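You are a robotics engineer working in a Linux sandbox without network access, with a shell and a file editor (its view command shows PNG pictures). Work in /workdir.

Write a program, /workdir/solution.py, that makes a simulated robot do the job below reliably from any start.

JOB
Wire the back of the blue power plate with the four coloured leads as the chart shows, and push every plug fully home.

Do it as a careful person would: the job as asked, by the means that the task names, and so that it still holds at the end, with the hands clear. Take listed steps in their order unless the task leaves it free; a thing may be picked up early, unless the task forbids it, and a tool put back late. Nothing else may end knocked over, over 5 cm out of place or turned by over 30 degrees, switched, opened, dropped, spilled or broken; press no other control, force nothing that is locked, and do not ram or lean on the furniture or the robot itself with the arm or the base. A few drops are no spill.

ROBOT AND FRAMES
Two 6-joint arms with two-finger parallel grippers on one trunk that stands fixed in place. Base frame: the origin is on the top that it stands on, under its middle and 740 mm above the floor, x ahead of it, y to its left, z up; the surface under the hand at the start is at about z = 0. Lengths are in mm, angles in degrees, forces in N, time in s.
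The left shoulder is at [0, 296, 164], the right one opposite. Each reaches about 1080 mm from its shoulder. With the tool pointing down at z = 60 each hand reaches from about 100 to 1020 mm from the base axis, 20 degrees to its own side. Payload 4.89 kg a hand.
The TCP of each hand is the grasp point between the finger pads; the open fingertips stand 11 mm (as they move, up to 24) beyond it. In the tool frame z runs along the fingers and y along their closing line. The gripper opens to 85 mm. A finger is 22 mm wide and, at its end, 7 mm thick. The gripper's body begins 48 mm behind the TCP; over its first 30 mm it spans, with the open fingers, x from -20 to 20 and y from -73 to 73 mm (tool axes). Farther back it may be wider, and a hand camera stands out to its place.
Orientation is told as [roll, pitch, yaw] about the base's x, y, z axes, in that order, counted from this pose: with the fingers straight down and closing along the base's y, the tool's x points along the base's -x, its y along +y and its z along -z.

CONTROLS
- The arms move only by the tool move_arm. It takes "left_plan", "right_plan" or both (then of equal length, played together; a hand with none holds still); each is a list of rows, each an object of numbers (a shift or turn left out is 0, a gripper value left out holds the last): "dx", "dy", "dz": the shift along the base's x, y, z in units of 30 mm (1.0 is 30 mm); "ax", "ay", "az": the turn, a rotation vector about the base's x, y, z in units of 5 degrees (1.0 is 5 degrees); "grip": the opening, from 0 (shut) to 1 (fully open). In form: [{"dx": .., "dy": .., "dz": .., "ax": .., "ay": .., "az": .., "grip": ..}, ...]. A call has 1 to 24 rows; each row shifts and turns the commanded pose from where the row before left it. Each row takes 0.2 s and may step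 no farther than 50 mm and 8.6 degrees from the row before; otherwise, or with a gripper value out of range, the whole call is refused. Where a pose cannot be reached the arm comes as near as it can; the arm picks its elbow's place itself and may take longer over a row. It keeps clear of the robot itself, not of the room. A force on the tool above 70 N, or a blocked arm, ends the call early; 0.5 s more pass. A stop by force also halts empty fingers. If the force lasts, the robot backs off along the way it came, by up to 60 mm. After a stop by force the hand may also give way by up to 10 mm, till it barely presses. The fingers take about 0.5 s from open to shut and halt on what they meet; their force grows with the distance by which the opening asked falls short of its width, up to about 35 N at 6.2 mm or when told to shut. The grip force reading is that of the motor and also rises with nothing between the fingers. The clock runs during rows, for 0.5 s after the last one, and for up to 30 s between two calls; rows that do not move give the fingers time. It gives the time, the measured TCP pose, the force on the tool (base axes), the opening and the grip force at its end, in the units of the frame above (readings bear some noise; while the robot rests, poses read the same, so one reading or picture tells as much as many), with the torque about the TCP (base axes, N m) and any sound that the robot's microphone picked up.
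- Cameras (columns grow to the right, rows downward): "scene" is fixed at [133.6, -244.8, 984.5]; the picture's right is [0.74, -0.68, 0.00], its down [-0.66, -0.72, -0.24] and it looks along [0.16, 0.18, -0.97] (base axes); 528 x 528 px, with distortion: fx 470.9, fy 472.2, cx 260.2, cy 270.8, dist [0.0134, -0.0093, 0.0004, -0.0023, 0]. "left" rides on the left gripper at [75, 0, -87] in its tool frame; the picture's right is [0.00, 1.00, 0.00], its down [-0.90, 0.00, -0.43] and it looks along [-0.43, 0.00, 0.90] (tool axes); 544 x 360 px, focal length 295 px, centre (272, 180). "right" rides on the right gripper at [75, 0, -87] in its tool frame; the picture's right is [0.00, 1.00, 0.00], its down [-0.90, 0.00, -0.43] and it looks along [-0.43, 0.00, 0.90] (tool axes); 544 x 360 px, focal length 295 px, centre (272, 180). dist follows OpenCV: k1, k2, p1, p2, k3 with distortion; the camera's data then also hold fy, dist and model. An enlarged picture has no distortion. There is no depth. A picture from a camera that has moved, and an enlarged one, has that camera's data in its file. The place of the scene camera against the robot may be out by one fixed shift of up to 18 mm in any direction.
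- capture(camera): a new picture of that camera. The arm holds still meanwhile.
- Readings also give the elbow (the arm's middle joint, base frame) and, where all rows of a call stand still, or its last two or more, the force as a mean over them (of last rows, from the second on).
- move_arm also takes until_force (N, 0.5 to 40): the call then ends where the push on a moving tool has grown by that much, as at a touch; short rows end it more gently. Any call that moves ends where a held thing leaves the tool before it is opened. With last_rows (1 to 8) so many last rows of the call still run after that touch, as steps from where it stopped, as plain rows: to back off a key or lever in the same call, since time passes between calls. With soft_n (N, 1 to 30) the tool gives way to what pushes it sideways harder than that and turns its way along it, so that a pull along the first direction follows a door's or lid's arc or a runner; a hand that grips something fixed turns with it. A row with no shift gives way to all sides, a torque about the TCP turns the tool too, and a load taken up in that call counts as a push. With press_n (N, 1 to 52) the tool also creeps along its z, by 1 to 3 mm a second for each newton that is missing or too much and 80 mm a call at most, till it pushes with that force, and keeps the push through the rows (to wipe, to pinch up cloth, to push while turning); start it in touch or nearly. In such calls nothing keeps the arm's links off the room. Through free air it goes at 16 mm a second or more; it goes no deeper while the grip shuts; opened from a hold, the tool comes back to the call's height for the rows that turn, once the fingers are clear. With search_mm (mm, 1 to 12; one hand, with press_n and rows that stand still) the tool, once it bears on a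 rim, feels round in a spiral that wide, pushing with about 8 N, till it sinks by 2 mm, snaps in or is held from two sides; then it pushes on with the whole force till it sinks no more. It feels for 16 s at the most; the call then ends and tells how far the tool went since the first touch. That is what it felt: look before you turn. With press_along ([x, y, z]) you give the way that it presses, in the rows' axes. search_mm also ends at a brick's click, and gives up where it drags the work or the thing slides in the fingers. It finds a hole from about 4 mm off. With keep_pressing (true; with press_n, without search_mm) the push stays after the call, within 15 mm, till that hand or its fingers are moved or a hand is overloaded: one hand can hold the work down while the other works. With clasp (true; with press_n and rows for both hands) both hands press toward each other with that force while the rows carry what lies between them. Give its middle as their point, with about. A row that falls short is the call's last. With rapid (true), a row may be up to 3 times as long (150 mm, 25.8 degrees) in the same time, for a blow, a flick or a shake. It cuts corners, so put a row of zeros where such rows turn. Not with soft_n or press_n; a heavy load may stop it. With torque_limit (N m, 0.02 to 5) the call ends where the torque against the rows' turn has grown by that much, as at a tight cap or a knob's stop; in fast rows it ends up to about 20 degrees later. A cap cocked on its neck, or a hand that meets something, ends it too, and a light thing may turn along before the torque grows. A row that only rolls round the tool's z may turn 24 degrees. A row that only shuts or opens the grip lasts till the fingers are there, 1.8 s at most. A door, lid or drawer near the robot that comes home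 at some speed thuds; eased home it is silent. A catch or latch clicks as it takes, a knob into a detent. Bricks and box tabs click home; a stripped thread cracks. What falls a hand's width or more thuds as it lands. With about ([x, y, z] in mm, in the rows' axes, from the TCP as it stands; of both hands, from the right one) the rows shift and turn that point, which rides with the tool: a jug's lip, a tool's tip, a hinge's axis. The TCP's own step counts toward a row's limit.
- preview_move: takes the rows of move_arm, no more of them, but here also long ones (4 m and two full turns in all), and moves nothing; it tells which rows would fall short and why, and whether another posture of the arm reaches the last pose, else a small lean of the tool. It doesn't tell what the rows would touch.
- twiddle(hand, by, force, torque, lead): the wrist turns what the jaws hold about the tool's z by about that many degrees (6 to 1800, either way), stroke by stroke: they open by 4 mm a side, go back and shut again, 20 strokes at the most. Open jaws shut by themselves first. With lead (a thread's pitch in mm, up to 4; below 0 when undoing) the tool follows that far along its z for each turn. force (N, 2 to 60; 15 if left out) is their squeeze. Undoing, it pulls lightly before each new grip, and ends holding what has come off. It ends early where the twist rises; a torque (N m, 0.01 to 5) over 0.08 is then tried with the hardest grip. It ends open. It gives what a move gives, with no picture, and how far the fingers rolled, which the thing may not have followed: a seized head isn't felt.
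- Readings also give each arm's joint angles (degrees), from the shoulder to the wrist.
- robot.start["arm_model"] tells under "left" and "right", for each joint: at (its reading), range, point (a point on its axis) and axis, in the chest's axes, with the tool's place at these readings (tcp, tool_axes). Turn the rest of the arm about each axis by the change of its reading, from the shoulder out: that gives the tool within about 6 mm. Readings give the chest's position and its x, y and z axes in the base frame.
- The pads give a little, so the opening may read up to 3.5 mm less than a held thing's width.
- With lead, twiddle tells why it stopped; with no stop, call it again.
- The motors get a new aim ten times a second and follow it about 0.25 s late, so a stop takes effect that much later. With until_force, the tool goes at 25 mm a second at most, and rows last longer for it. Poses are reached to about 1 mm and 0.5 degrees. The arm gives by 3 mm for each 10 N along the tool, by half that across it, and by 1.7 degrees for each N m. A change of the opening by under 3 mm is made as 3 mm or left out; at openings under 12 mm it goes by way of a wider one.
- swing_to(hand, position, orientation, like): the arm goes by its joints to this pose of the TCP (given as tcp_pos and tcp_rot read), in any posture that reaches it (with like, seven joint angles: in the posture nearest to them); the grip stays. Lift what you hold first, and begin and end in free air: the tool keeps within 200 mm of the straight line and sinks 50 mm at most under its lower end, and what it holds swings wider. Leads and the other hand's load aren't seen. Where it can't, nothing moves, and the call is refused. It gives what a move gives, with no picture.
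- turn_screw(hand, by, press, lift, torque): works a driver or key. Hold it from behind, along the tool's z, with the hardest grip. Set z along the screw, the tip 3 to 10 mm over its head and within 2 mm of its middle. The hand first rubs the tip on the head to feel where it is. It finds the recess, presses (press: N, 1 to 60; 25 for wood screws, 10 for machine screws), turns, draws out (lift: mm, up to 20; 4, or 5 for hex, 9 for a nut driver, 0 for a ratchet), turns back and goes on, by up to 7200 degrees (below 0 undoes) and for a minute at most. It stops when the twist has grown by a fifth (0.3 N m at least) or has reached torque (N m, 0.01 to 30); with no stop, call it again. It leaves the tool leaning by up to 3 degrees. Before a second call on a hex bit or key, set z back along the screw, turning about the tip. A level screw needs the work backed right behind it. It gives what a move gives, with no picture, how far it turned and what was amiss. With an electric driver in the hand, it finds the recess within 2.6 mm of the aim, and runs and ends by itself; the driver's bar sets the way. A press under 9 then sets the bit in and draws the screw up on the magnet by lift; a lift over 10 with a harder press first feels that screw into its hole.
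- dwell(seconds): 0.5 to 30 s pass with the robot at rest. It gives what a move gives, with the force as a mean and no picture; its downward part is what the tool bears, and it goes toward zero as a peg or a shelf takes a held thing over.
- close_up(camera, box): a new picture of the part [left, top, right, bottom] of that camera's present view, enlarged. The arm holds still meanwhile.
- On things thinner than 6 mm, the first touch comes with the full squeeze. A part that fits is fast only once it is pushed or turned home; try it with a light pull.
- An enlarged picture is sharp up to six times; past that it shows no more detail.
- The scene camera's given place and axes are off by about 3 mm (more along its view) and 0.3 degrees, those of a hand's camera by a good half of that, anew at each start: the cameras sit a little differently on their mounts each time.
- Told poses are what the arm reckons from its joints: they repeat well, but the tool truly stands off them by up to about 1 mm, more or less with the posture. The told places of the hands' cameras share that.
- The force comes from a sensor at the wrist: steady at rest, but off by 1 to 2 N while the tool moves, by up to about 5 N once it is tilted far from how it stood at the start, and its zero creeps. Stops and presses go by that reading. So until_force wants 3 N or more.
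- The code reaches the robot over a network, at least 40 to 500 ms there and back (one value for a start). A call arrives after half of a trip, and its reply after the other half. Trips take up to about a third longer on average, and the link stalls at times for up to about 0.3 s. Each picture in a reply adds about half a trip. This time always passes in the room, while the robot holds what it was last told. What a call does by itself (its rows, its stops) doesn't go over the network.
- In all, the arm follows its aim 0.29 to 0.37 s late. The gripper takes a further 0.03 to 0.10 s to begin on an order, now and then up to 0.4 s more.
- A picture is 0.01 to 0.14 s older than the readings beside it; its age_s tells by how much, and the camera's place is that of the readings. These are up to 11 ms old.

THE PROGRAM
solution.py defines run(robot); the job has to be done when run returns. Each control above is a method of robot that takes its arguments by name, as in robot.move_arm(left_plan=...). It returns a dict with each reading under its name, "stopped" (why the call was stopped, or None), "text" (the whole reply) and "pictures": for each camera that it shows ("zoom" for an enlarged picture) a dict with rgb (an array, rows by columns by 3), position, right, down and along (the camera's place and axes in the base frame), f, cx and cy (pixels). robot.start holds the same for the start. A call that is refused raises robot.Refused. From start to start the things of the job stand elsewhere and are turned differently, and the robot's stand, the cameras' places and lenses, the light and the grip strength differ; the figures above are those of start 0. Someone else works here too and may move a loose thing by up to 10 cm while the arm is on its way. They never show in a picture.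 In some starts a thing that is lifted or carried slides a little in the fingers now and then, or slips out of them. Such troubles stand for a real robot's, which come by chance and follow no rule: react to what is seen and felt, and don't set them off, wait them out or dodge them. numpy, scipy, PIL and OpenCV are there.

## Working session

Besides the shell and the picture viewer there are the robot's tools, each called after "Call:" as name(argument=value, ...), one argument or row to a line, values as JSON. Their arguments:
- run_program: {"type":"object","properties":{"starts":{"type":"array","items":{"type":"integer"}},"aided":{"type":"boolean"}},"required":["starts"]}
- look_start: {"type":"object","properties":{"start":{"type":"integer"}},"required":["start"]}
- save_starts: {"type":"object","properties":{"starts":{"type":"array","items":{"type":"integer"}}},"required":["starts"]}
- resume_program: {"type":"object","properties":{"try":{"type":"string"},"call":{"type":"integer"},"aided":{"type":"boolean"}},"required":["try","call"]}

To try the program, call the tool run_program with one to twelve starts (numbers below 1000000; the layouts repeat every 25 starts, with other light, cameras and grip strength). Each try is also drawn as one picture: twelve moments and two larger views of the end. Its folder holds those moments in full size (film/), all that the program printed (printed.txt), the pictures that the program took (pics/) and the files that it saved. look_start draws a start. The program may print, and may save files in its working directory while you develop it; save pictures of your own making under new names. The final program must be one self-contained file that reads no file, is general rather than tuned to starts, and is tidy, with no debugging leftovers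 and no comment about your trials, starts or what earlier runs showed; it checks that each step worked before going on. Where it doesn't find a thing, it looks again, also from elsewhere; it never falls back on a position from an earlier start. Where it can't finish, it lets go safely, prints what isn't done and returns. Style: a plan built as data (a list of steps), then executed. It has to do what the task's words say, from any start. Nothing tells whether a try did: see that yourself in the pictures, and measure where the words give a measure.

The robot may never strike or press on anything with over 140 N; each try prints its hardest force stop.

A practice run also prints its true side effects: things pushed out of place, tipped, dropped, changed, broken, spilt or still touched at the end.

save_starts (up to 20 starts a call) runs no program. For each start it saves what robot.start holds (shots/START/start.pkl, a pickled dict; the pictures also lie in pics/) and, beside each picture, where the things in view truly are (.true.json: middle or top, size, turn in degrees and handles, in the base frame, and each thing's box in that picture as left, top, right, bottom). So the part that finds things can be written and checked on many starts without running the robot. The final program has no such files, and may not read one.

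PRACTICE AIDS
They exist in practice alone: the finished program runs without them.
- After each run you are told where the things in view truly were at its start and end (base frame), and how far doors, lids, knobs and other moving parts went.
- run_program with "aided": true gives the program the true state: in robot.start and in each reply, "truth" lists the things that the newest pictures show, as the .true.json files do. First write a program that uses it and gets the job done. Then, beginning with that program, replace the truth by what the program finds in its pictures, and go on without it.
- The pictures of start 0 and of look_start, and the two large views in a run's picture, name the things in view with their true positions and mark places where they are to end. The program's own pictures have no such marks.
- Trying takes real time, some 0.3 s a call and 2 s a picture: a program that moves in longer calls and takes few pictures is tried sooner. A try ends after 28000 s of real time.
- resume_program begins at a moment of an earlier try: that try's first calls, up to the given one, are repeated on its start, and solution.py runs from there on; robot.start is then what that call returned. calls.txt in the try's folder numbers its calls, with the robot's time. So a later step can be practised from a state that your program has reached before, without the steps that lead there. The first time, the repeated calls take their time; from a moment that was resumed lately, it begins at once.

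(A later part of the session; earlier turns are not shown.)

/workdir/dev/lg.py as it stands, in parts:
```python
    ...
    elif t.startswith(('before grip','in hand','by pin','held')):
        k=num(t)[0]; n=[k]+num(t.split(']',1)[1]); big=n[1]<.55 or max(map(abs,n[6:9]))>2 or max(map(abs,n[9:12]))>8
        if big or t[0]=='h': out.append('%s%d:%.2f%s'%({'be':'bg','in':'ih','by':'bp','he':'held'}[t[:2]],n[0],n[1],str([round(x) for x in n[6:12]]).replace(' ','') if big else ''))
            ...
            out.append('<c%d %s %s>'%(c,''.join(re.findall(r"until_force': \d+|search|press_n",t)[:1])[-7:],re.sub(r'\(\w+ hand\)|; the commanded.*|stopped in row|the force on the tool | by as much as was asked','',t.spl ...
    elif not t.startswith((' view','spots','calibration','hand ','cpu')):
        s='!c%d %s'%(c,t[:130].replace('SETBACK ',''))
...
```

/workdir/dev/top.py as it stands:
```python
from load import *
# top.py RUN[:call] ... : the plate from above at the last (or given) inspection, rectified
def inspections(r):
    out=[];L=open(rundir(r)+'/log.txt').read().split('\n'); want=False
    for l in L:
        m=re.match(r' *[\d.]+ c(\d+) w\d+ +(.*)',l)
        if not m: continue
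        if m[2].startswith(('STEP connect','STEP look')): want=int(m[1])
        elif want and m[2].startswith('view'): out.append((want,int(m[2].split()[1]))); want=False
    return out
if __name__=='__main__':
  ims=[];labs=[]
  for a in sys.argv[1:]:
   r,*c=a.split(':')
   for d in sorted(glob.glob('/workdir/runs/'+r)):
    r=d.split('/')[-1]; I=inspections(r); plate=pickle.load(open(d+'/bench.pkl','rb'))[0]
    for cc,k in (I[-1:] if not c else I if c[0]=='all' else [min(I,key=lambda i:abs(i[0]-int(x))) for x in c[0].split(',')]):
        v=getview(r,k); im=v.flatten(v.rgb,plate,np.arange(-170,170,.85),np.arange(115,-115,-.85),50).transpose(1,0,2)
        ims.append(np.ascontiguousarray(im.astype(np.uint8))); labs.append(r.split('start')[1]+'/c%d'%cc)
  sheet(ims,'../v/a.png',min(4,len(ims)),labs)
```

```bash
cd /workdir/dev && mkdir -p old/v22 && cp m*.py dev_trace.py old/v22/ && for r in 115 120 123 124 125 126 128 131 135 147; do python3 lg.py 022_start$r -q | sed -E 's/!c[0-9]+ PREVIEW [^!<{]*/PV /g; s/!c[0-9]+ NO ROUTE (\w)\w+ \[[^]]*\] \[[^]]*\]/NR\1/g; s/(PV |NR. )+(PV |NR. )/PV+ /g' | cut -c1-600; done
```

```text
022_start115 c51 YELLOW1: ex24:0.79(292,-76,6) ex27:0.84(136,-94,6) {R p9.7 [136 -94] cord-11 t30 m3.0 [-150 55] s15} o1.7 held31:0.42[21,31,-19,26,58,41] P(40,130) !c118 laid right [-120. 130. 40.] 1.7 !c120 the plug that is held out is not in sight 
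c487 RED1: ex121:0.73(-294,-54,5) ex124:0.77(-259,-50,5) {L p5.9 [-259 -51] cord35 t15 m2.9 [-150 55] s0} o1.7 held128:0.77[-10,4,-8,-21,-106,-30] held131:0.81[3,0,0,4,92,4] held134:0.81[-1,0,-5,-4,-104,-2] P(40,130) !c577 laid left [-120. 130. 40.] 1.7 !c579 the plug cannot be handed over 
022_start120 !c19 the plate is not in sight 
c158 YELLOW2: ex50:0.82(146,-144,7) {L p1.9 [147 -144] PIN-23 t2 m3.9 [50 -110] s-15} o4.1 <c204 rce': 9 0.0  2 : the held thing left the tool> !c204 laid left [130. -127. 70.] 0.0 !c206 the lead slipped out of the fingers 
c303 BLACK1: ex83:0.88(249,-97,5) ex86:0.43(-20,-30,51)~ ex89:0.43(-19,-31,47)~ ex92:0.47(96,32,41)~ ex95:0.42(77,32,38)~ ex98:0.76(-71,-151,5) {L p1.1 [-71 -151] PIN22 t1 m2.0 [0 110] s0} o4.1 P(100,-200) s0 inletN-105 ih103:0.49[-1,0,-1,0,0,0] NRl ins(-0,0,1)S pr-0.4 
c431 BLACK2: ex116:0.80(123,-237,9)~ {L p5.4 [123 -238] cord32 t15 m4.7 [100 -110] s30} o2.4 held120:0.73[0,-1,-4,-5,57,7] !c487 laid left [80. -155. 40.] 2.4 !c489 the plug cannot be handed over 
c674 RED2: ex173:0.83(11,129,11)~ {L p3.8 [12 130] PIN22 t3 LAY} o4.1 <c720 rce': 9 0.0 heard: thud  6 : the held thing left the tool> !c720 laid left [31. 114. 149.] 0.0 
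c722 RED2: ex186:0.86(1,155,9)~ {L p7.7 [2 155] cord-27 t0 LAY} o2.4 !c766 laid left [-180. 145. 40.] 2.4 
c768 RED2: ex199:0.81(-176,186,5) {R p1.0 [-176 187] PIN22 t2 m5.8 [0 110] s0} o4.1 s0 switchIN105 <c830 rce': 9 11.6  1 : the held thing left the tool> !c832 laid left [-180. 145. 40.] 11.6 !c834 the lead is caught 
c834 RED2: ex213:0.71(-201,165,9)~ {R p6.8 [-201 166] PIN-22 t1 m4.3 [-100 110] s15} o4.1 held217:0.69 s15 switchIN105 ih220:0.52[0,0,0,0,0,0] U221/3:r0.47 !c917 unwind 90.0 U225/3:r0.52 !c934 sweep 50 0 1 ins(1,0,4)S pr-0.0(+4.1)  pr-0.3  pr-0.2 
022_start123 c152 YELLOW2: ex47:0.72(-29,-73,12)~ {R p9.1 [-30 -73] cord-2 t16 LAY} o1.9 !c197 laid right [-60. -110. 40.] 1.9 
c199 YELLOW2: ex60:0.83(-51,-73,6) {L p0.9 [-36 -109] TUG0 t11 LAY} o1.6 !c254 laid left [20. -95. 40.] 1.6 
c256 YELLOW2: ex75:0.64(-9,-75,15)~ ex78:0.74(-9,-75,16)~ {L p10.0 [-9 -75] cord37 t25 m3.8 [-0 -110] s15} o2.6(dz2) <c314 rce': 9 2.6  1 : changed> <c316 rce': 9 2.6  1 : changed> !c317 laid left [17. -43. 70.] 2.6 !c319 the lead is caught 
c319 YELLOW2: ex91:0.67(-5,-76,16)~ {R p6.0 [-5 -76] cord-3 t15 m6.1 [-0 -55] s0} o1.3 held95:0.76[7,-11,-1,-9,8,-55] s30 socketL-90 ins(0,-1,1)S pr0.1(+0.9)  pr0.8(+1.7) !seen102:0.71,z-0.7  pr0.2 
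c698 RED2: ex174:0.78(-29,166,6) {R p4.1 [-30 166] cord38 t4 m4.2 [0 110] s15} o2.6 held178:0.92[-2,2,-3,4,141,8] held181:0.77[2,-1,2,-1,-46,10] held184:0.73[1,1,-2,5,21,-1] !c774 laid right [-0. 130. 40.] 2.6 !c776 the plug cannot be handed over 
c1072 LOOK THE PLATE OVER:  pr0.5(+1.8) !seen254:0.78,z-0.4  pr0.4  pr0.4  pr0.7  pr0.2  pr0.2 
022_start124 c51 YELLOW1: ex24:0.88(145,-90,5) ex27:0.84(182,-85,6) {R p5.4 [145 -90] PIN21 t17 o14 m4.3 [-150 55] s15} o0.0 !c106 the fingers did not close on the cord 
c383 BLACK2: ex102:0.76(10,-249,5) {L p3.6 [11 -250] PIN23 t0 m5.5 [100 -55] s0} <c429 rce': 7 22.4  3 : changed> o4.0(dz3) bp106:0.48[1,0,0,-1,-2,0] held106:0.73[2,0,0,-26,-5,2] s0o12.5 socketN-45 ih109:0.49[0,0,0,0,0,0] ins(-1,-1,-0)S pr-0.6  pr-0.8  pr-0.8 
c769 GREEN2: ex187:0.79(-130,172,7) {R p6.2 [-130 172] cord32 t15 o14 m6.6 [-100 110] s30} o2.0 held191:0.88[0,0,-3,-10,92,-1] !c824 laid right [-60. 130. 40.] 2.0 !c826 the plug cannot be handed over 
c826 GREEN2: ex203:0.70(-109,153,8)~ {R p4.7 [-110 153] cord25 t31 m5.3 [-100 110] s15} o1.7 held207:0.81[0,1,-2,-7,91,-1] held210:0.76[-1,-1,-5,-1,121,6] held213:0.82[-4,2,-4,-2,156,3] !c904 laid right [220. 100. 40.] 1.7 !c906 the plug cannot be handed over 
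022_start125 c51 YELLOW1: ex24:0.88(27,-159,6) ex27:0.91(211,-68,6) {R p4.2 [211 -69] PIN22 t15 o14 m3.0 [-100 55] s0} <c102 rce': 7 13.6  3 : changed> o0.0(dz5) !c105 the fingers did not close on the cord 
c105 YELLOW1: ex40:0.87(27,-158,6) ex43:0.91(210,-68,6) {L p4.8 [27 -159] PIN22 t0 m2.2 [-100 55] s0} <c158 rce': 7 21.6  3 : changed> o4.1(dz3) P(0,-170) s0 switchOUT-105 ih48:0.53[-1,0,-1,0,0,0] ins(-1,1,-0)S pr-0.3 
c195 YELLOW2: ex61:0.76(-21,-177,6)~ {R p1.1 [-21 -177] PIN22 t3 m4.4 [0 -110] s15} o4.1 s0 socketL-90 ih66:0.51[0,0,0,0,0,0] PV 
c659 GREEN1: ex159:0.82(30,-100,5) ex162:0.89(28,106,6) {L p0.2 [29 107] PIN22 t0 m3.0 [-100 55] s15} o4.1 P(-120,115) s0o12.5 socketE60 ih167:0.43[1,0,1,0,0,0] U168/3:y0.50 !c741 sweep 50 0 1 <c742 rce': 7 12.0  10 : changed> ih171:0.42[2,0,1,0,0,0] U172/3:y0.38 !c755 sweep 50 0 1 <c756 rce': 7 12.0  12 : changed> ih175:0.52[2,0,1,0,0,0] U176/3:b0.23 ins(0,-2,5)S pr-0.6(+4.2) 
c778 GREEN2: ex188:0.69(-38,59,36)~ {L p3.8 [-38 59] cord19 t4 LAY} o12.0 !c824 laid left [220. 100. 40.] 12.0 
022_start126 c145 YELLOW2: ex45:0.89(68,-164,5) {R p0.8 [69 -164] PIN22 t0 m4.6 [50 -110] s-15} <c190 rce': 7 21.8  2 : changed> o4.1 TW-101 s0 socketL-105 ih50:0.53[0,0,0,0,0,0] ins(-1,-2,1)S pr-0.3  pr-0.5  pr-0.4 
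c241 BLACK1: ex63:0.90(291,-14,5) ex66:0.85(59,156,5) {L p1.0 [292 -14] PIN24 t4 m2.4 [50 110] s0} o4.1 P(100,-170) s0 inletN-105 ih71:0.51[-1,0,0,0,0,0] NRl ins(-0,0,1)S pr-0.1 
c330 BLACK2: ex84:0.82(99,-202,5) {L p0.9 [100 -202] PIN22 t2 m5.4 [0 -110] s0} o4.1 <c376 rce': 9 0.0  2 : the held thing left the tool> !c376 laid left [88. -223. 61.] 0.0 !c378 the lead slipped out of the fingers 
c655 GREEN1: ex154:0.77(-38,103,4) ex157:0.78(-171,103,6) {L p0.0 [-172 104] PIN22 t0 m2.6 [0 110] s0} o4.1 P(-140,130) <c714 rce': 6 23.1  4 : changed> !c714 MISSED False 23.1 P(-140,130) <c725 rce': 6 23.5  4 : changed> !c725 MISSED False 23.5 P(-140,130) <c736 rce': 6 22.8  4 : changed> !c736 MISSED False 22.8 P(-80,-125) !c742 laid left [120. -140. 40.] 4.1 !c744 the plug cannot be handed over 
c836 GREEN2: ex194:0.65(-188,148,10)~ {R p3.1 [-189 148] PIN-19 t22 m6.5 [-150 110] s15} o4.1 held198:0.67 s15 inletE120 NRr !c916 laid left [-85. -4. 92.] 11.9 !c918 the other hand is in the way 
c918 GREEN2: NRl ex214:0.87(-96,1,59)~ {L p8.0 [-97 2] cord33 t37 m3.7 [-100 110] s0} o2.0 held218:0.69[12,5,-15,27,19,29] TW172 s0 inletE135 ih221:0.46[0,0,0,0,0,0] ins(-0,-1,5)S <c1003 press_n 0.0 heard: snap  4 : passed its limit at 70 N (the readings are from after the stop)> pr0.2(+4.7)  pr0.1  pr0.1 
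022_start128 c50 YELLOW1: ex24:0.87(30,-174,7) PV+ ex27:0.80(187,-112,6) {L p5.6 [30 -175] PIN-23 t19 o14 m2.7 [-150 110] s15} o4.1 held31:0.77 P(80,-140) s15 switchOUT-105 ins(0,1,0)S pr-0.4 
c440 RED1: ex106:0.61(5,-104,5) ex109:0.77(5,-104,5) ex112:0.68(-67,-99,8) {R p5.8 [-68 -100] cord20 t15 m3.8 [-150 110] s15} o2.0 held116:0.74[-3,-1,1,-9,50,-14] P(60,130) !c514 laid right [-100. 130. 40.] 1.7 !c516 the plug cannot be handed over 
c887 LOOK THE PLATE OVER:  pr-0.8(+1.8) !seen204:0.67,z-0.0  pr-0.7  pr-0.8  pr-0.7  pr-0.5  pr-0.6 
022_start131 c236 BLACK1: ex63:0.69(250,36,5) ex66:0.26(-97,-26,74)~ ex69:0.40(63,-33,47)~ ex72:0.74(283,-15,4) {R p0.2 [250 36] PIN22 t1 m3.6 [-100 110] s-15} <c307 rce': 7 22.0  3 : changed> o4.0 P(40,-200) s0 inletN-90 ih77:0.50[0,0,0,0,0,0] ins(-1,-0,1)S pr-0.4 
c545 RED2: ex133:0.61(0,169,7)~ ex136:0.69(1,169,6)~ {R p7.4 [2 170] cord4 t15 m4.8 [0 110] s0} bg139:0.37[1,-1,-1,0,-2,3] o0.0 !c599 the fingers did not close on the cord 
c599 RED2: ex149:0.68(14,159,10)~ {L p5.3 [14 160] cord20 t35 o14 LAY} o2.0 !c647 laid left [-240. 115. 40.] 2.0 
c649 RED2: ex162:0.70(-216,104,5) {R p0.0 [-217 104] PIN22 t2 m3.8 [-100 110] s0} o4.0 s0 switchIN105 ih167:0.49[-1,0,-1,0,0,0] U168/3:r0.54 !c723 unwind 90.0 ih171:0.50[-1,0,-1,0,0,0] U172/3:r0.24 ins(0,1,1)S pr0.0(+2.0)  pr-0.4  pr-0.2(+1.9) !seen175:0.74,z0.6 
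c969 LOOK THE PLATE OVER:  pr-0.4  pr-0.4  pr-0.5  pr-0.5  pr-0.3  pr0.4(+1.2) !seen228:0.77,z0.4 
022_start135 c53 YELLOW1: ex24:0.90(294,-69,6) ex27:0.86(273,-188,8) P(-20,130) {R p0.5 [295 -69] PIN22 t18 LAY} o4.1 P(-20,130) !c107 laid right [-120. 130. 40.] 4.1 
c201 YELLOW2: ex61:0.89(-41,125,6) {R p1.7 [-41 125] PIN-22 t0 m13.6 [-50 55] s-15} o4.1 held65:0.64 held68:0.65 held71:0.63 TW-125 !c283 laid right [-20. 130. 40.] 4.1 !c285 the plug cannot be handed over 
c383 BLACK1: ex103:0.81(290,-14,6) ex106:0.77(63,103,6) P(-20,130) {R p0.0 [290 -15] PIN22 t2 LAY} o4.1 P(-20,130) !c438 laid right [-140. 130. 40.] 4.1 
c532 BLACK2: ex140:0.72(-147,61,6) {R p5.8 [-147 61] cord7 t18 LAY} o2.0 !c577 laid right [320. -65. 40.] 2.0 
c579 BLACK2: ex153:0.80(230,-73,5) {R p6.7 [230 -73] PIN22 t2 o14 m10.0 [50 110] s0} <c621 rce': 7 14.5  3 : changed> o4.1(dz3) bp157:0.89[-2,2,-1,-3,1,-1] held157:0.83[-2,2,-1,-1,-2,-1] s0 inletN15 ih160:0.50[0,0,0,0,0,0] NRr U161/1:r0.00 ins(-0,0,0)S pr-0.2  pr-0.3  pr-0.3(+2.6) !seen162:0.64,z0.4 
c859 GREEN1: PV+ ex213:0.79(-66,-122,7) ex216:0.79(-285,51,6) P(-120,130) {R p5.7 [-286 51] cord25 t0 LAY} o1.7 P(-120,130) !c917 laid right [-140. 130. 40.] 1.7 
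c1126 LOOK THE PLATE OVER:  pr-0.1  pr-0.1  pr0.1  pr0.0(+2.2) !seen270:0.67,z0.1  pr-0.1  pr-0.2 
022_start147 c50 YELLOW1: ex24:0.91(296,79,6) ex27:0.80(285,44,6) {R p0.7 [296 80] PIN22 t11 m3.7 [-50 110] s-15} <c101 rce': 7 22.4  3 : changed> o3.9 P(-20,-125) s0o12.5 socketL-105 ih32:0.53[-1,0,0,0,0,0] ins(-1,0,-0)S pr-0.1 
c234 BLACK1: ex63:0.74(52,-126,5) ex66:0.89(98,103,5) {L p0.9 [53 -126] PIN22 t0 m3.4 [-50 110] s0} o3.9 P(100,-155) s0 inletN-105 ih71:0.51[0,0,0,0,0,0] NRl ins(-1,-1,2)S pr0.0 
c416 RED1: ex102:0.79(-285,51,6) ex105:0.75(-77,-82,6) P(-40,160) {L p5.9 [-286 51] cord27 t3 LAY} o2.1 P(-40,160) !c474 laid left [-220. 115. 40.] 2.1 
c566 RED2: ex139:0.89(-13,147,6) {L p0.3 [-13 148] PIN22 t14 LAY} o3.9 !c614 laid left [20. 130. 40.] 3.9 
c616 RED2: ex152:0.82(2,120,7) {L p0.0 [2 121] PIN22 t2 LAY} o3.9 !c665 laid left [-220. 115. 40.] 3.9 
c667 RED2: ex165:0.82(-184,108,8) {R p2.0 [-184 108] PIN22 t8 LAY} o3.9 <c713 rce': 9 0.0  1 : the held thing left the tool> !c713 laid right [-209. 111. 50.] 0.0 
c715 RED2: ex178:0.83(-183,108,7) {R p3.5 [-184 109] PIN22 t6 LAY} o3.9 !c760 laid right [-140. 130. 40.] 3.9 
c762 RED2: ex191:0.79(-82,152,7) {L p0.3 [-82 153] PIN22 t12 LAY} o3.9 !c808 laid left [20. 130. 40.] 3.9  pr-0.3  ex204:0.80(0,121,8) {R p2.2 [1 121] PIN-22 t2 LAY} o3.9 !c862 laid right [-40. 160. 40.] 3.9  ex217:0.78(-75,186,8)~ {L p5.7 [-75 186] cord31 t19 LAY} o1.3 !c911 laid left [-160. 130. 40.] 1.3  ex230:0.76(-192,154,10)~ {L p3.0 [-193 154] PIN21 t13 LAY} o3.9 !c961 laid left [-240. 100. 40.] 3.9 
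c1151 LOOK THE PLATE OVER:  pr-0.5  <c1169 press_n 0.0  5 : passed its limit at 75 N (the readings are from after the stop)> pr1.8 !seen278:0.64,z-0.5  pr0.0  pr-0.2 
c1189 RED2: ex290:0.81(-223,98,11)~ {R p3.6 [-223 99] PIN22 t0 m7.8 [-100 110] s30} o3.9 s30 switchIN105 ins(3,2,3)? ins(-0,-1,2)S pr-0.4(+4.4)  pr-0.5  pr-0.5  pr-0.4  pr-0.3 
c1304 LOOK THE PLATE OVER:  pr-0.4  pr-0.3(+2.7) !seen306:0.68,z-0.5  pr-0.5  pr-0.2 
```

```bash
cd /workdir/dev && python3 - <<'E'
s=open('lg.py').read()
s=s.replace("big=n[1]<.55 or","big=n[1]<(.42 if t[0]=='i' else .55) or")
s=s.replace("""    elif not t.startswith((' view'""","""    elif t.startswith(('PREVIEW','NO ROUTE')):
        s='PV' if t[0]=='P' else 'NR'+t[9]
        if s not in out[-2:]: out.append(s)
    elif not t.startswith((' view'""")
open('lg.py','w').write(s)
E
python3 lg.py 022_start142 | cut -c1-700; python3 lg.py 022_start141 | cut -c1-330 | head -14; python3 top.py '022*'
```

```text
022_start142 
c33 MAP THE BENCH: 
c51 YELLOW1: ex24:0.76(270,-138,7) ex27:0.72(255,-205,7) !c105 the fingers cannot get at the lead 
c105 YELLOW1: ex42:0.74(270,-138,7) ex45:0.71(255,-205,6) !c159 the fingers cannot get at the lead 
c159 YELLOW1: ex60:0.73(270,-138,6) ex63:0.71(255,-205,7) !c213 the fingers cannot get at the lead 
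c213 YELLOW1: ex78:0.74(270,-138,7) ex81:0.71(255,-205,7) !c267 the fingers cannot get at the lead 
c267 YELLOW1: ex96:0.75(270,-138,7) ex99:0.71(255,-205,6) !c321 the fingers cannot get at the lead 
c321 YELLOW2: ex114:0.77(270,-138,7) ex117:0.71(255,-205,7) !c375 the fingers cannot get at the lead 
c375 YELLOW2: ex132:0.75(270,-138,6) ex135:0.73(255,-205,7) !c429 the fingers cannot get at the lead 
c429 YELLOW2: ex150:0.73(270,-138,6) ex153:0.72(255,-205,6) !c483 the fingers cannot get at the lead 
c483 YELLOW2: ex168:0.75(270,-138,7) ex171:0.74(255,-205,7) !c537 the fingers cannot get at the lead 
c537 YELLOW2: ex186:0.76(270,-138,7) ex189:0.76(255,-205,6) !c591 the fingers cannot get at the lead  ex204:0.74(270,-138,6) ex207:0.71(255,-205,6) !c645 the fingers cannot get at the lead  ex222:0.76(270,-138,7) ex225:0.73(255,-205,7) !c699 the fingers cannot get at the lead  ex240:0.77(270,-138,6) ex243:0.71(255,-205,7) !c753 the fingers cannot get at the lead  ex258:0.75(270,-138,7) ex261:0.71(255,-205,7) !c807 the fingers cannot get at the lead  ex276:0.76(270,-138,7) ex279:0.70(255,-205,7) !c861 the fingers cannot get at the lead  ex294:0.75(270,-138,7) ex297:0.76(255,-205,7) !c915 the fingers cannot get at the lead 
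c915 BLACK1: ex312:0.72(75,127,5) ex315:0.67(132,122,7) !c969 the fingers cannot get at the lead 
c969 BLACK1: ex330:0.74(75,126,5) ex333:0.67(132,122,7) !c1023 the fingers cannot get at the lead 
c1023 BLACK1: ex348:0.73(75,126,5) ex351:0.68(132,122,6) !c1077 the fingers cannot get at the lead 
c1077 BLACK1: ex366:0.65(132,123,6) ex369:0.73(75,127,5) !c1131 the fingers cannot get at the lead 
c1131 BLACK1: ex384:0.58(132,122,6) ex387:0.82(132,122,7) ex390:0.74(75,126,5) !c1194 the fingers cannot get at the lead 
c1194 BLACK2: ex405:0.66(132,122,7) ex408:0.72(75,126,5) !c1248 the fingers cannot get at the lead 
c1248 BLACK2: ex423:0.66(132,122,7) ex426:0.73(75,127,5) !c1302 the fingers cannot get at the lead 
c1302 BLACK2: ex441:0.65(132,123,6) ex444:0.84(132,122,7) ex447:0.73(75,127,5) !c1365 the fingers cannot get at the lead 
c1365 BLACK2: ex462:0.63(132,122,8) ex465:0.82(132,122,7) ex468:0.73(75,127,5) !c1428 the fingers cannot get at the lead 
c1428 BLACK2: ex483:0.72(75,126,6) ex486:0.66(132,123,6) !c1482 the fingers cannot get at the lead  ex501:0.63(132,122,7) ex504:0.83(132,122,6) ex507:0.75(75,127,5) !c1545 the fingers cannot get at the lead  ex522:0.72(75,127,5) ex525:0.66(132,122,6) !c1599 the fingers cannot get at the lead  ex540:0.67(132,122,6) ex543:0.73(75,126,5) !c1653 the fingers cannot get at the lead  ex558:0.74(75,126,5) ex561:0.68(132,123,6) !c1707 the fingers cannot get at the lead  ex576:0.65(133,121,8) ex579:0.72(75,126,5) !c1761 the fingers cannot get at the lead  ex594:0.72(75,126,5) ex597:0.66(132,122,6) !c1815 the fingers cannot get at the lead 
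c1815 RED1: ex612:0.74(-60,109,6) ex615:0.69(-207,-99,6) {L p1.9 [-208 -99] PIN22 t2 m4.8 [-300 55] s-15} o4.0 P(-60,100) !c1877 MISSED False 22.4 P(-60,100) s-15 switchIN105 ins(1,1,1)S pr0.3(+1.3) 
c1917 RED2: ex634:0.49(-92,120,6)~ ex637:0.58(-91,120,6)~ {R p0.6 [-73 117] TUG0 t11 LAY} o1.6 !c1979 laid right [-20. 115. 40.] 1.6 
c1981 RED2: ex652:0.66(-79,116,10)~ {R p7.2 [-79 117] cord27 t14 o14 m8.1 [-100 110] s45} o1.9 held656:0.75[1,5,9,-43,-13,16] held659:0.65[-1,1,-4,10,1,2] s15 inletL-15 ins(1,0,-1)S pr-0.1  pr-0.1  pr-0.0 
c2086 GREEN1: ex675:0.60(-52,-117,5) ex678:0.90(-52,-117,5) ex681:0.57(-56,117,5) ex684:0.80(-57,117,5) {L p12.9 [-52 -118] cord-36 t19 o14 m5.2 [-300 55] s0} o1.9 held688:0.76[6,12,-32,49,20,21] P(-180,70) s-15 socketE105 ins(2,1,-0)S pr-0.2 
c2202 GREEN2: ex704:0.62(-176,98,5) ex707:0.90(-176,98,5) {R p3.5 [-177 99] PIN22 t0 m7.3 [-150 110] s-15} <c2253 rce': 7 22.1  3 : changed> o0.0(dz3) !c2256 the fingers did not close on the cord 
c2256 GREEN2: ex720:0.63(-179,103,6) ex723:0.90(-179,103,6) {R p5.7 [-179 103] PIN-22 t0 m7.5 [-150 110] s-15} <c2307 rce': 7 22.4  3 : changed> o4.0(dz3) held727:0.72[-4,-5,2,2,0,18] TW-114 s-15 inletE-135 NRr U731/1:r0.00 ins(-1,1,0)S pr0.1  pr0.1  pr0.1 
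c2353 LOOK THE PLATE OVER: 
c2362 YELLOW1: ex744:0.74(270,-138,7) ex747:0.74(255,-205,7) P(-160,70) {R p0.0 [255 -206] PIN22 t4 LAY} o4.0 P(-160,70) !c2417 laid right [-180. 70. 40.] 4.0 
c2419 YELLOW1: ex760:0.62(-128,89,10)~ ex763:0.82(-129,89,10)~ ex766:0.65(-194,108,12)~ {L p2.0 [-195 108] PIN19 t22 m5.4 [-300 110] s15} o4.0 bp770:0.67[0,0,2,8,2,-1] P(60,-140) s15 socketL-90 ins(-1,-0,0)S pr0.0 
c2519 YELLOW2: ex784:0.78(70,-181,11)~ {R p7.2 [71 -182] cord24 t30 m15.9 [-50 -0] s15} o1.6 held788:0.70[-5,2,-4,24,59,-7] !c2576 laid right [200. -110. 40.] 1.6 !c2578 the plug cannot be handed over 
c2578 YELLOW2: ex800:0.75(154,-88,7)~ {R p3.6 [155 -88] PIN23 t14 m12.3 [0 55] s30} o4.0 TW99 bp805:0.86[0,2,-1,-5,0,0] bp806:0.85[0,2,-1,-4,0,0] !c2631 laid right [140. -125. 40.] 4.0 !c2633 the plug cannot be handed over 
c2633 YELLOW2: ex816:0.65(138,-152,9)~ ex819:0.90(138,-151,8)~ {R p0.7 [138 -152] PIN22 t15 m16.9 [0 55] s15} o4.0 bp823:0.78[2,2,0,0,0,-1] held823:0.72[3,2,0,1,1,-1] !c2701 laid right [-26. 43. 103.] 4.0 !c2703 the plug cannot be handed over 
c2703 YELLOW2: ex837:0.68(-51,75,8)~ {L p7.0 [-52 75] cord29 t23 o14 m17.7 [-50 55] s0} o1.6 held841:0.76[19,2,9,152,39,-1] TW-557 s15 switchOUT-90 ins(2,1,1)S pr-0.1  pr-0.1  pr0.0 
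c2799 BLACK1: ex857:0.68(75,126,6) ex860:0.67(132,122,7) P(-160,70) {R p0.0 [76 127] PIN22 t1 LAY} o4.0 P(-160,70) !c2854 laid right [-180. 70. 40.] 4.0 
c2856 BLACK1: ex873:0.49(-157,49,11)~ ex876:0.72(-157,49,11)~ ex879:0.69(-100,121,6) {L p6.3 [-100 121] cord29 t15 o14 m5.1 [-300 110] s15} o1.9 held883:0.72[-17,4,-3,48,142,-7] !c2932 laid left [-240. -95. 40.] 1.9 !c2934 the plug cannot be handed over 
c2934 BLACK1: ex895:0.72(-204,-121,6) ex898:0.64(-300,39,7) ex901:0.82(-300,38,5) {L p7.5 [-204 -122] cord-30 t1 m5.2 [-300 55] s15} o1.6 held905:0.72[-11,2,-1,36,148,-12] P(-180,-80) s30 socketN-30 U909/2:r0.00 ins(-0,-1,0)S pr-0.0 
c3042 BLACK2: PV NRr ex920:0.68(-94,-113,5) {R p13.7 [-95 -114] cord24 t21 m9.0 [-100 55] s15} o1.6 held924:0.75[13,10,12,64,-160,49] held927:0.56[23,17,0,119,78,-27] held930:0.72[-1,-5,8,-52,-44,145] !c3122 laid right [240. -110. 40.] 1.6 !c3124 the plug cannot be handed over 
c3124 BLACK2: ex942:0.76(264,-112,8)~ {R p5.5 [264 -112] cord29 t17 m13.8 [0 55] s30} o1.9 held946:0.74[8,6,4,40,-115,22] !c3180 laid right [300. -65. 40.] 1.9 !c3182 the plug cannot be handed over 
c3182 BLACK2: ex958:0.71(244,-57,7) {R p0.0 [244 -57] PIN22 t4 m14.6 [50 -0] s-15} o4.0 TW261 s-15o12.8 inletN-135 NRr U964/1:r0.00 ins(-1,1,-0)S pr0.2  pr0.4  pr-0.2  pr-0.2  pr0.2  pr0.1(+1.0) !seen965:0.79,z-0.2  pr-0.2 
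c3292 LOOK THE PLATE OVER:  pr0.1  pr-0.3 
c3311 DRAW THE HANDS CLEAR:
022_start141 !c19 the plate is not in sight 
c36 CALIBRATE THE RIGHT HAND: 
c51 MAP THE BENCH: 
c71 YELLOW1: ex29:0.90(298,18,6) ex32:0.84(136,143,6) {R p0.8 [298 18] PIN22 t11 m3.6 [-50 110] s-15} o4.0 P(100,-125) s0o12.5 switchOUT-90 ins(1,-1,2)S pr-0.1(+0.9) 
c163 YELLOW2: ex50:0.85(95,-165,5) {L p0.8 [95 -165] PIN22 t3 m4.5 [50 -110] s-15} o4.0 s0 socketL-105 ins(1,2,1)S pr0.0  pr0.1  pr-0.2 
c254 BLACK1: ex68:0.63(-46,-108,7) ex71:0.84(-45,-107,6) ex74:0.60(-80,130,6) ex77:0.79(-80,130,6) {L p0.0 [-80 131] PIN22 t1 m2.8 [-50 110] s0} o4.0 <c327 rce': 9 4.0  12 : changed> P(80,130) <c329 rce': 9 4.0  9 : changed> !c330 laid left [-65. 152. 40.] 4.0 !c332 the lead is caught 
c332 BLACK1: ex90:0.73(-83,144,7) ex93:0.32(-118,-13,52)~ ex96:0.48(128,29,22)~ ex99:none ex102:0.32(15,-23,45)~ {R p0.0 [-84 145] PIN22 t6 m2.4 [-50 110] s0} o4.0 <c414 rce': 9 4.0  10 : changed> P(80,130) <c416 rce': 9 4.0  9 : changed> !c417 laid right [-86. 165. 28.] 4.0 !c419 the lead is caught 
c419 BLACK1: ex115:0.72(-88,146,6) ex118:0.28(-108,0,38)~ ex121:0.33(108,-4,34)~ ex124:0.28(136,2,7)~ {R p4.5 [-89 146] PIN22 t3 m2.5 [-50 110] s0} o4.0 <c490 rce': 9 4.0  9 : changed> P(60,130) <c492 rce': 9 4.0  9 : changed> !c493 laid right [-95. 168. 23.] 4.0 !c495 the lead is caught 
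c495 BLACK1: ex137:0.70(-95,147,6) ex140:none ex143:0.38(-129,28,17)~ ex146:0.26(-21,-31,58)~ {R p2.4 [-96 147] PIN22 t0 m2.7 [-50 110] s0} o4.0 <c566 rce': 9 4.0  10 : changed> P(60,130) <c568 rce': 9 4.0  9 : changed> !c569 laid right [-106. 167. 24.] 4.0 !c571 the lead is caught 
c571 BLACK1: ex159:0.66(-98,146,8)~ ex162:0.30(108,8,42)~ ex165:0.35(-118,-20,53)~ ex168:none {L p1.0 [-98 146] PIN23 t13 m3.5 [-50 110] s-30} o4.0 <c645 rce': 9 4.0  10 : changed> P(40,130) <c647 rce': 9 4.0  9 : changed> !c648 laid left [-114. 156. 26.] 4.0 !c650 the lead is caught 
c650 BLACK2: ex181:0.69(-116,137,11)~ ex184:none ex187:0.27(128,-15,25)~ ex190:0.33(29,-22,47) {L p3.2 [-116 137] PIN21 t0 m3.4 [-50 110] s-30} o4.0 <c722 rce': 9 4.0  9 : changed> P(40,130) <c724 rce': 9 4.0  9 : changed> !c725 laid left [-137. 144. 22.] 4.0 !c727 the lead is caught 
c727 BLACK2: ex203:0.64(-131,153,10)~ ex206:0.71(-131,153,11)~ ex209:0.30(-131,-14,22)~ ex212:0.31(-110,-2,39)~ P(0,130) {L p4.9 [-132 153] cord22 t0 LAY} o2.5 P(0,130) <c799 rce': 9 2.5  8 : changed> !c800 laid left [-114. 138. 24.] 2.5 
c802 BLACK2: ex225:0.82(-132,164,8)~ {L p8.8 [-132 164] cord18 t18 m5.9 [-150 0] s60} o1.5 <c847 rce': 9 1.5  6 : changed> P(0,130) <c849 rce': 9 1.5  7 : changed> !c850 laid left [-95. 132. 33.] 1.5 !c852 the lead is caught 
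c852 BLACK2: ex238:0.67(-138,160,11)~ ex241:none ex244:none P(20,130) {L p6.6 [-139 161] cord-28 t3 LAY} o1.5 P(20,130) <c915 rce': 9 1.2  8 : changed> !c916 laid left [-124. 135. 24.] 1.2 
```

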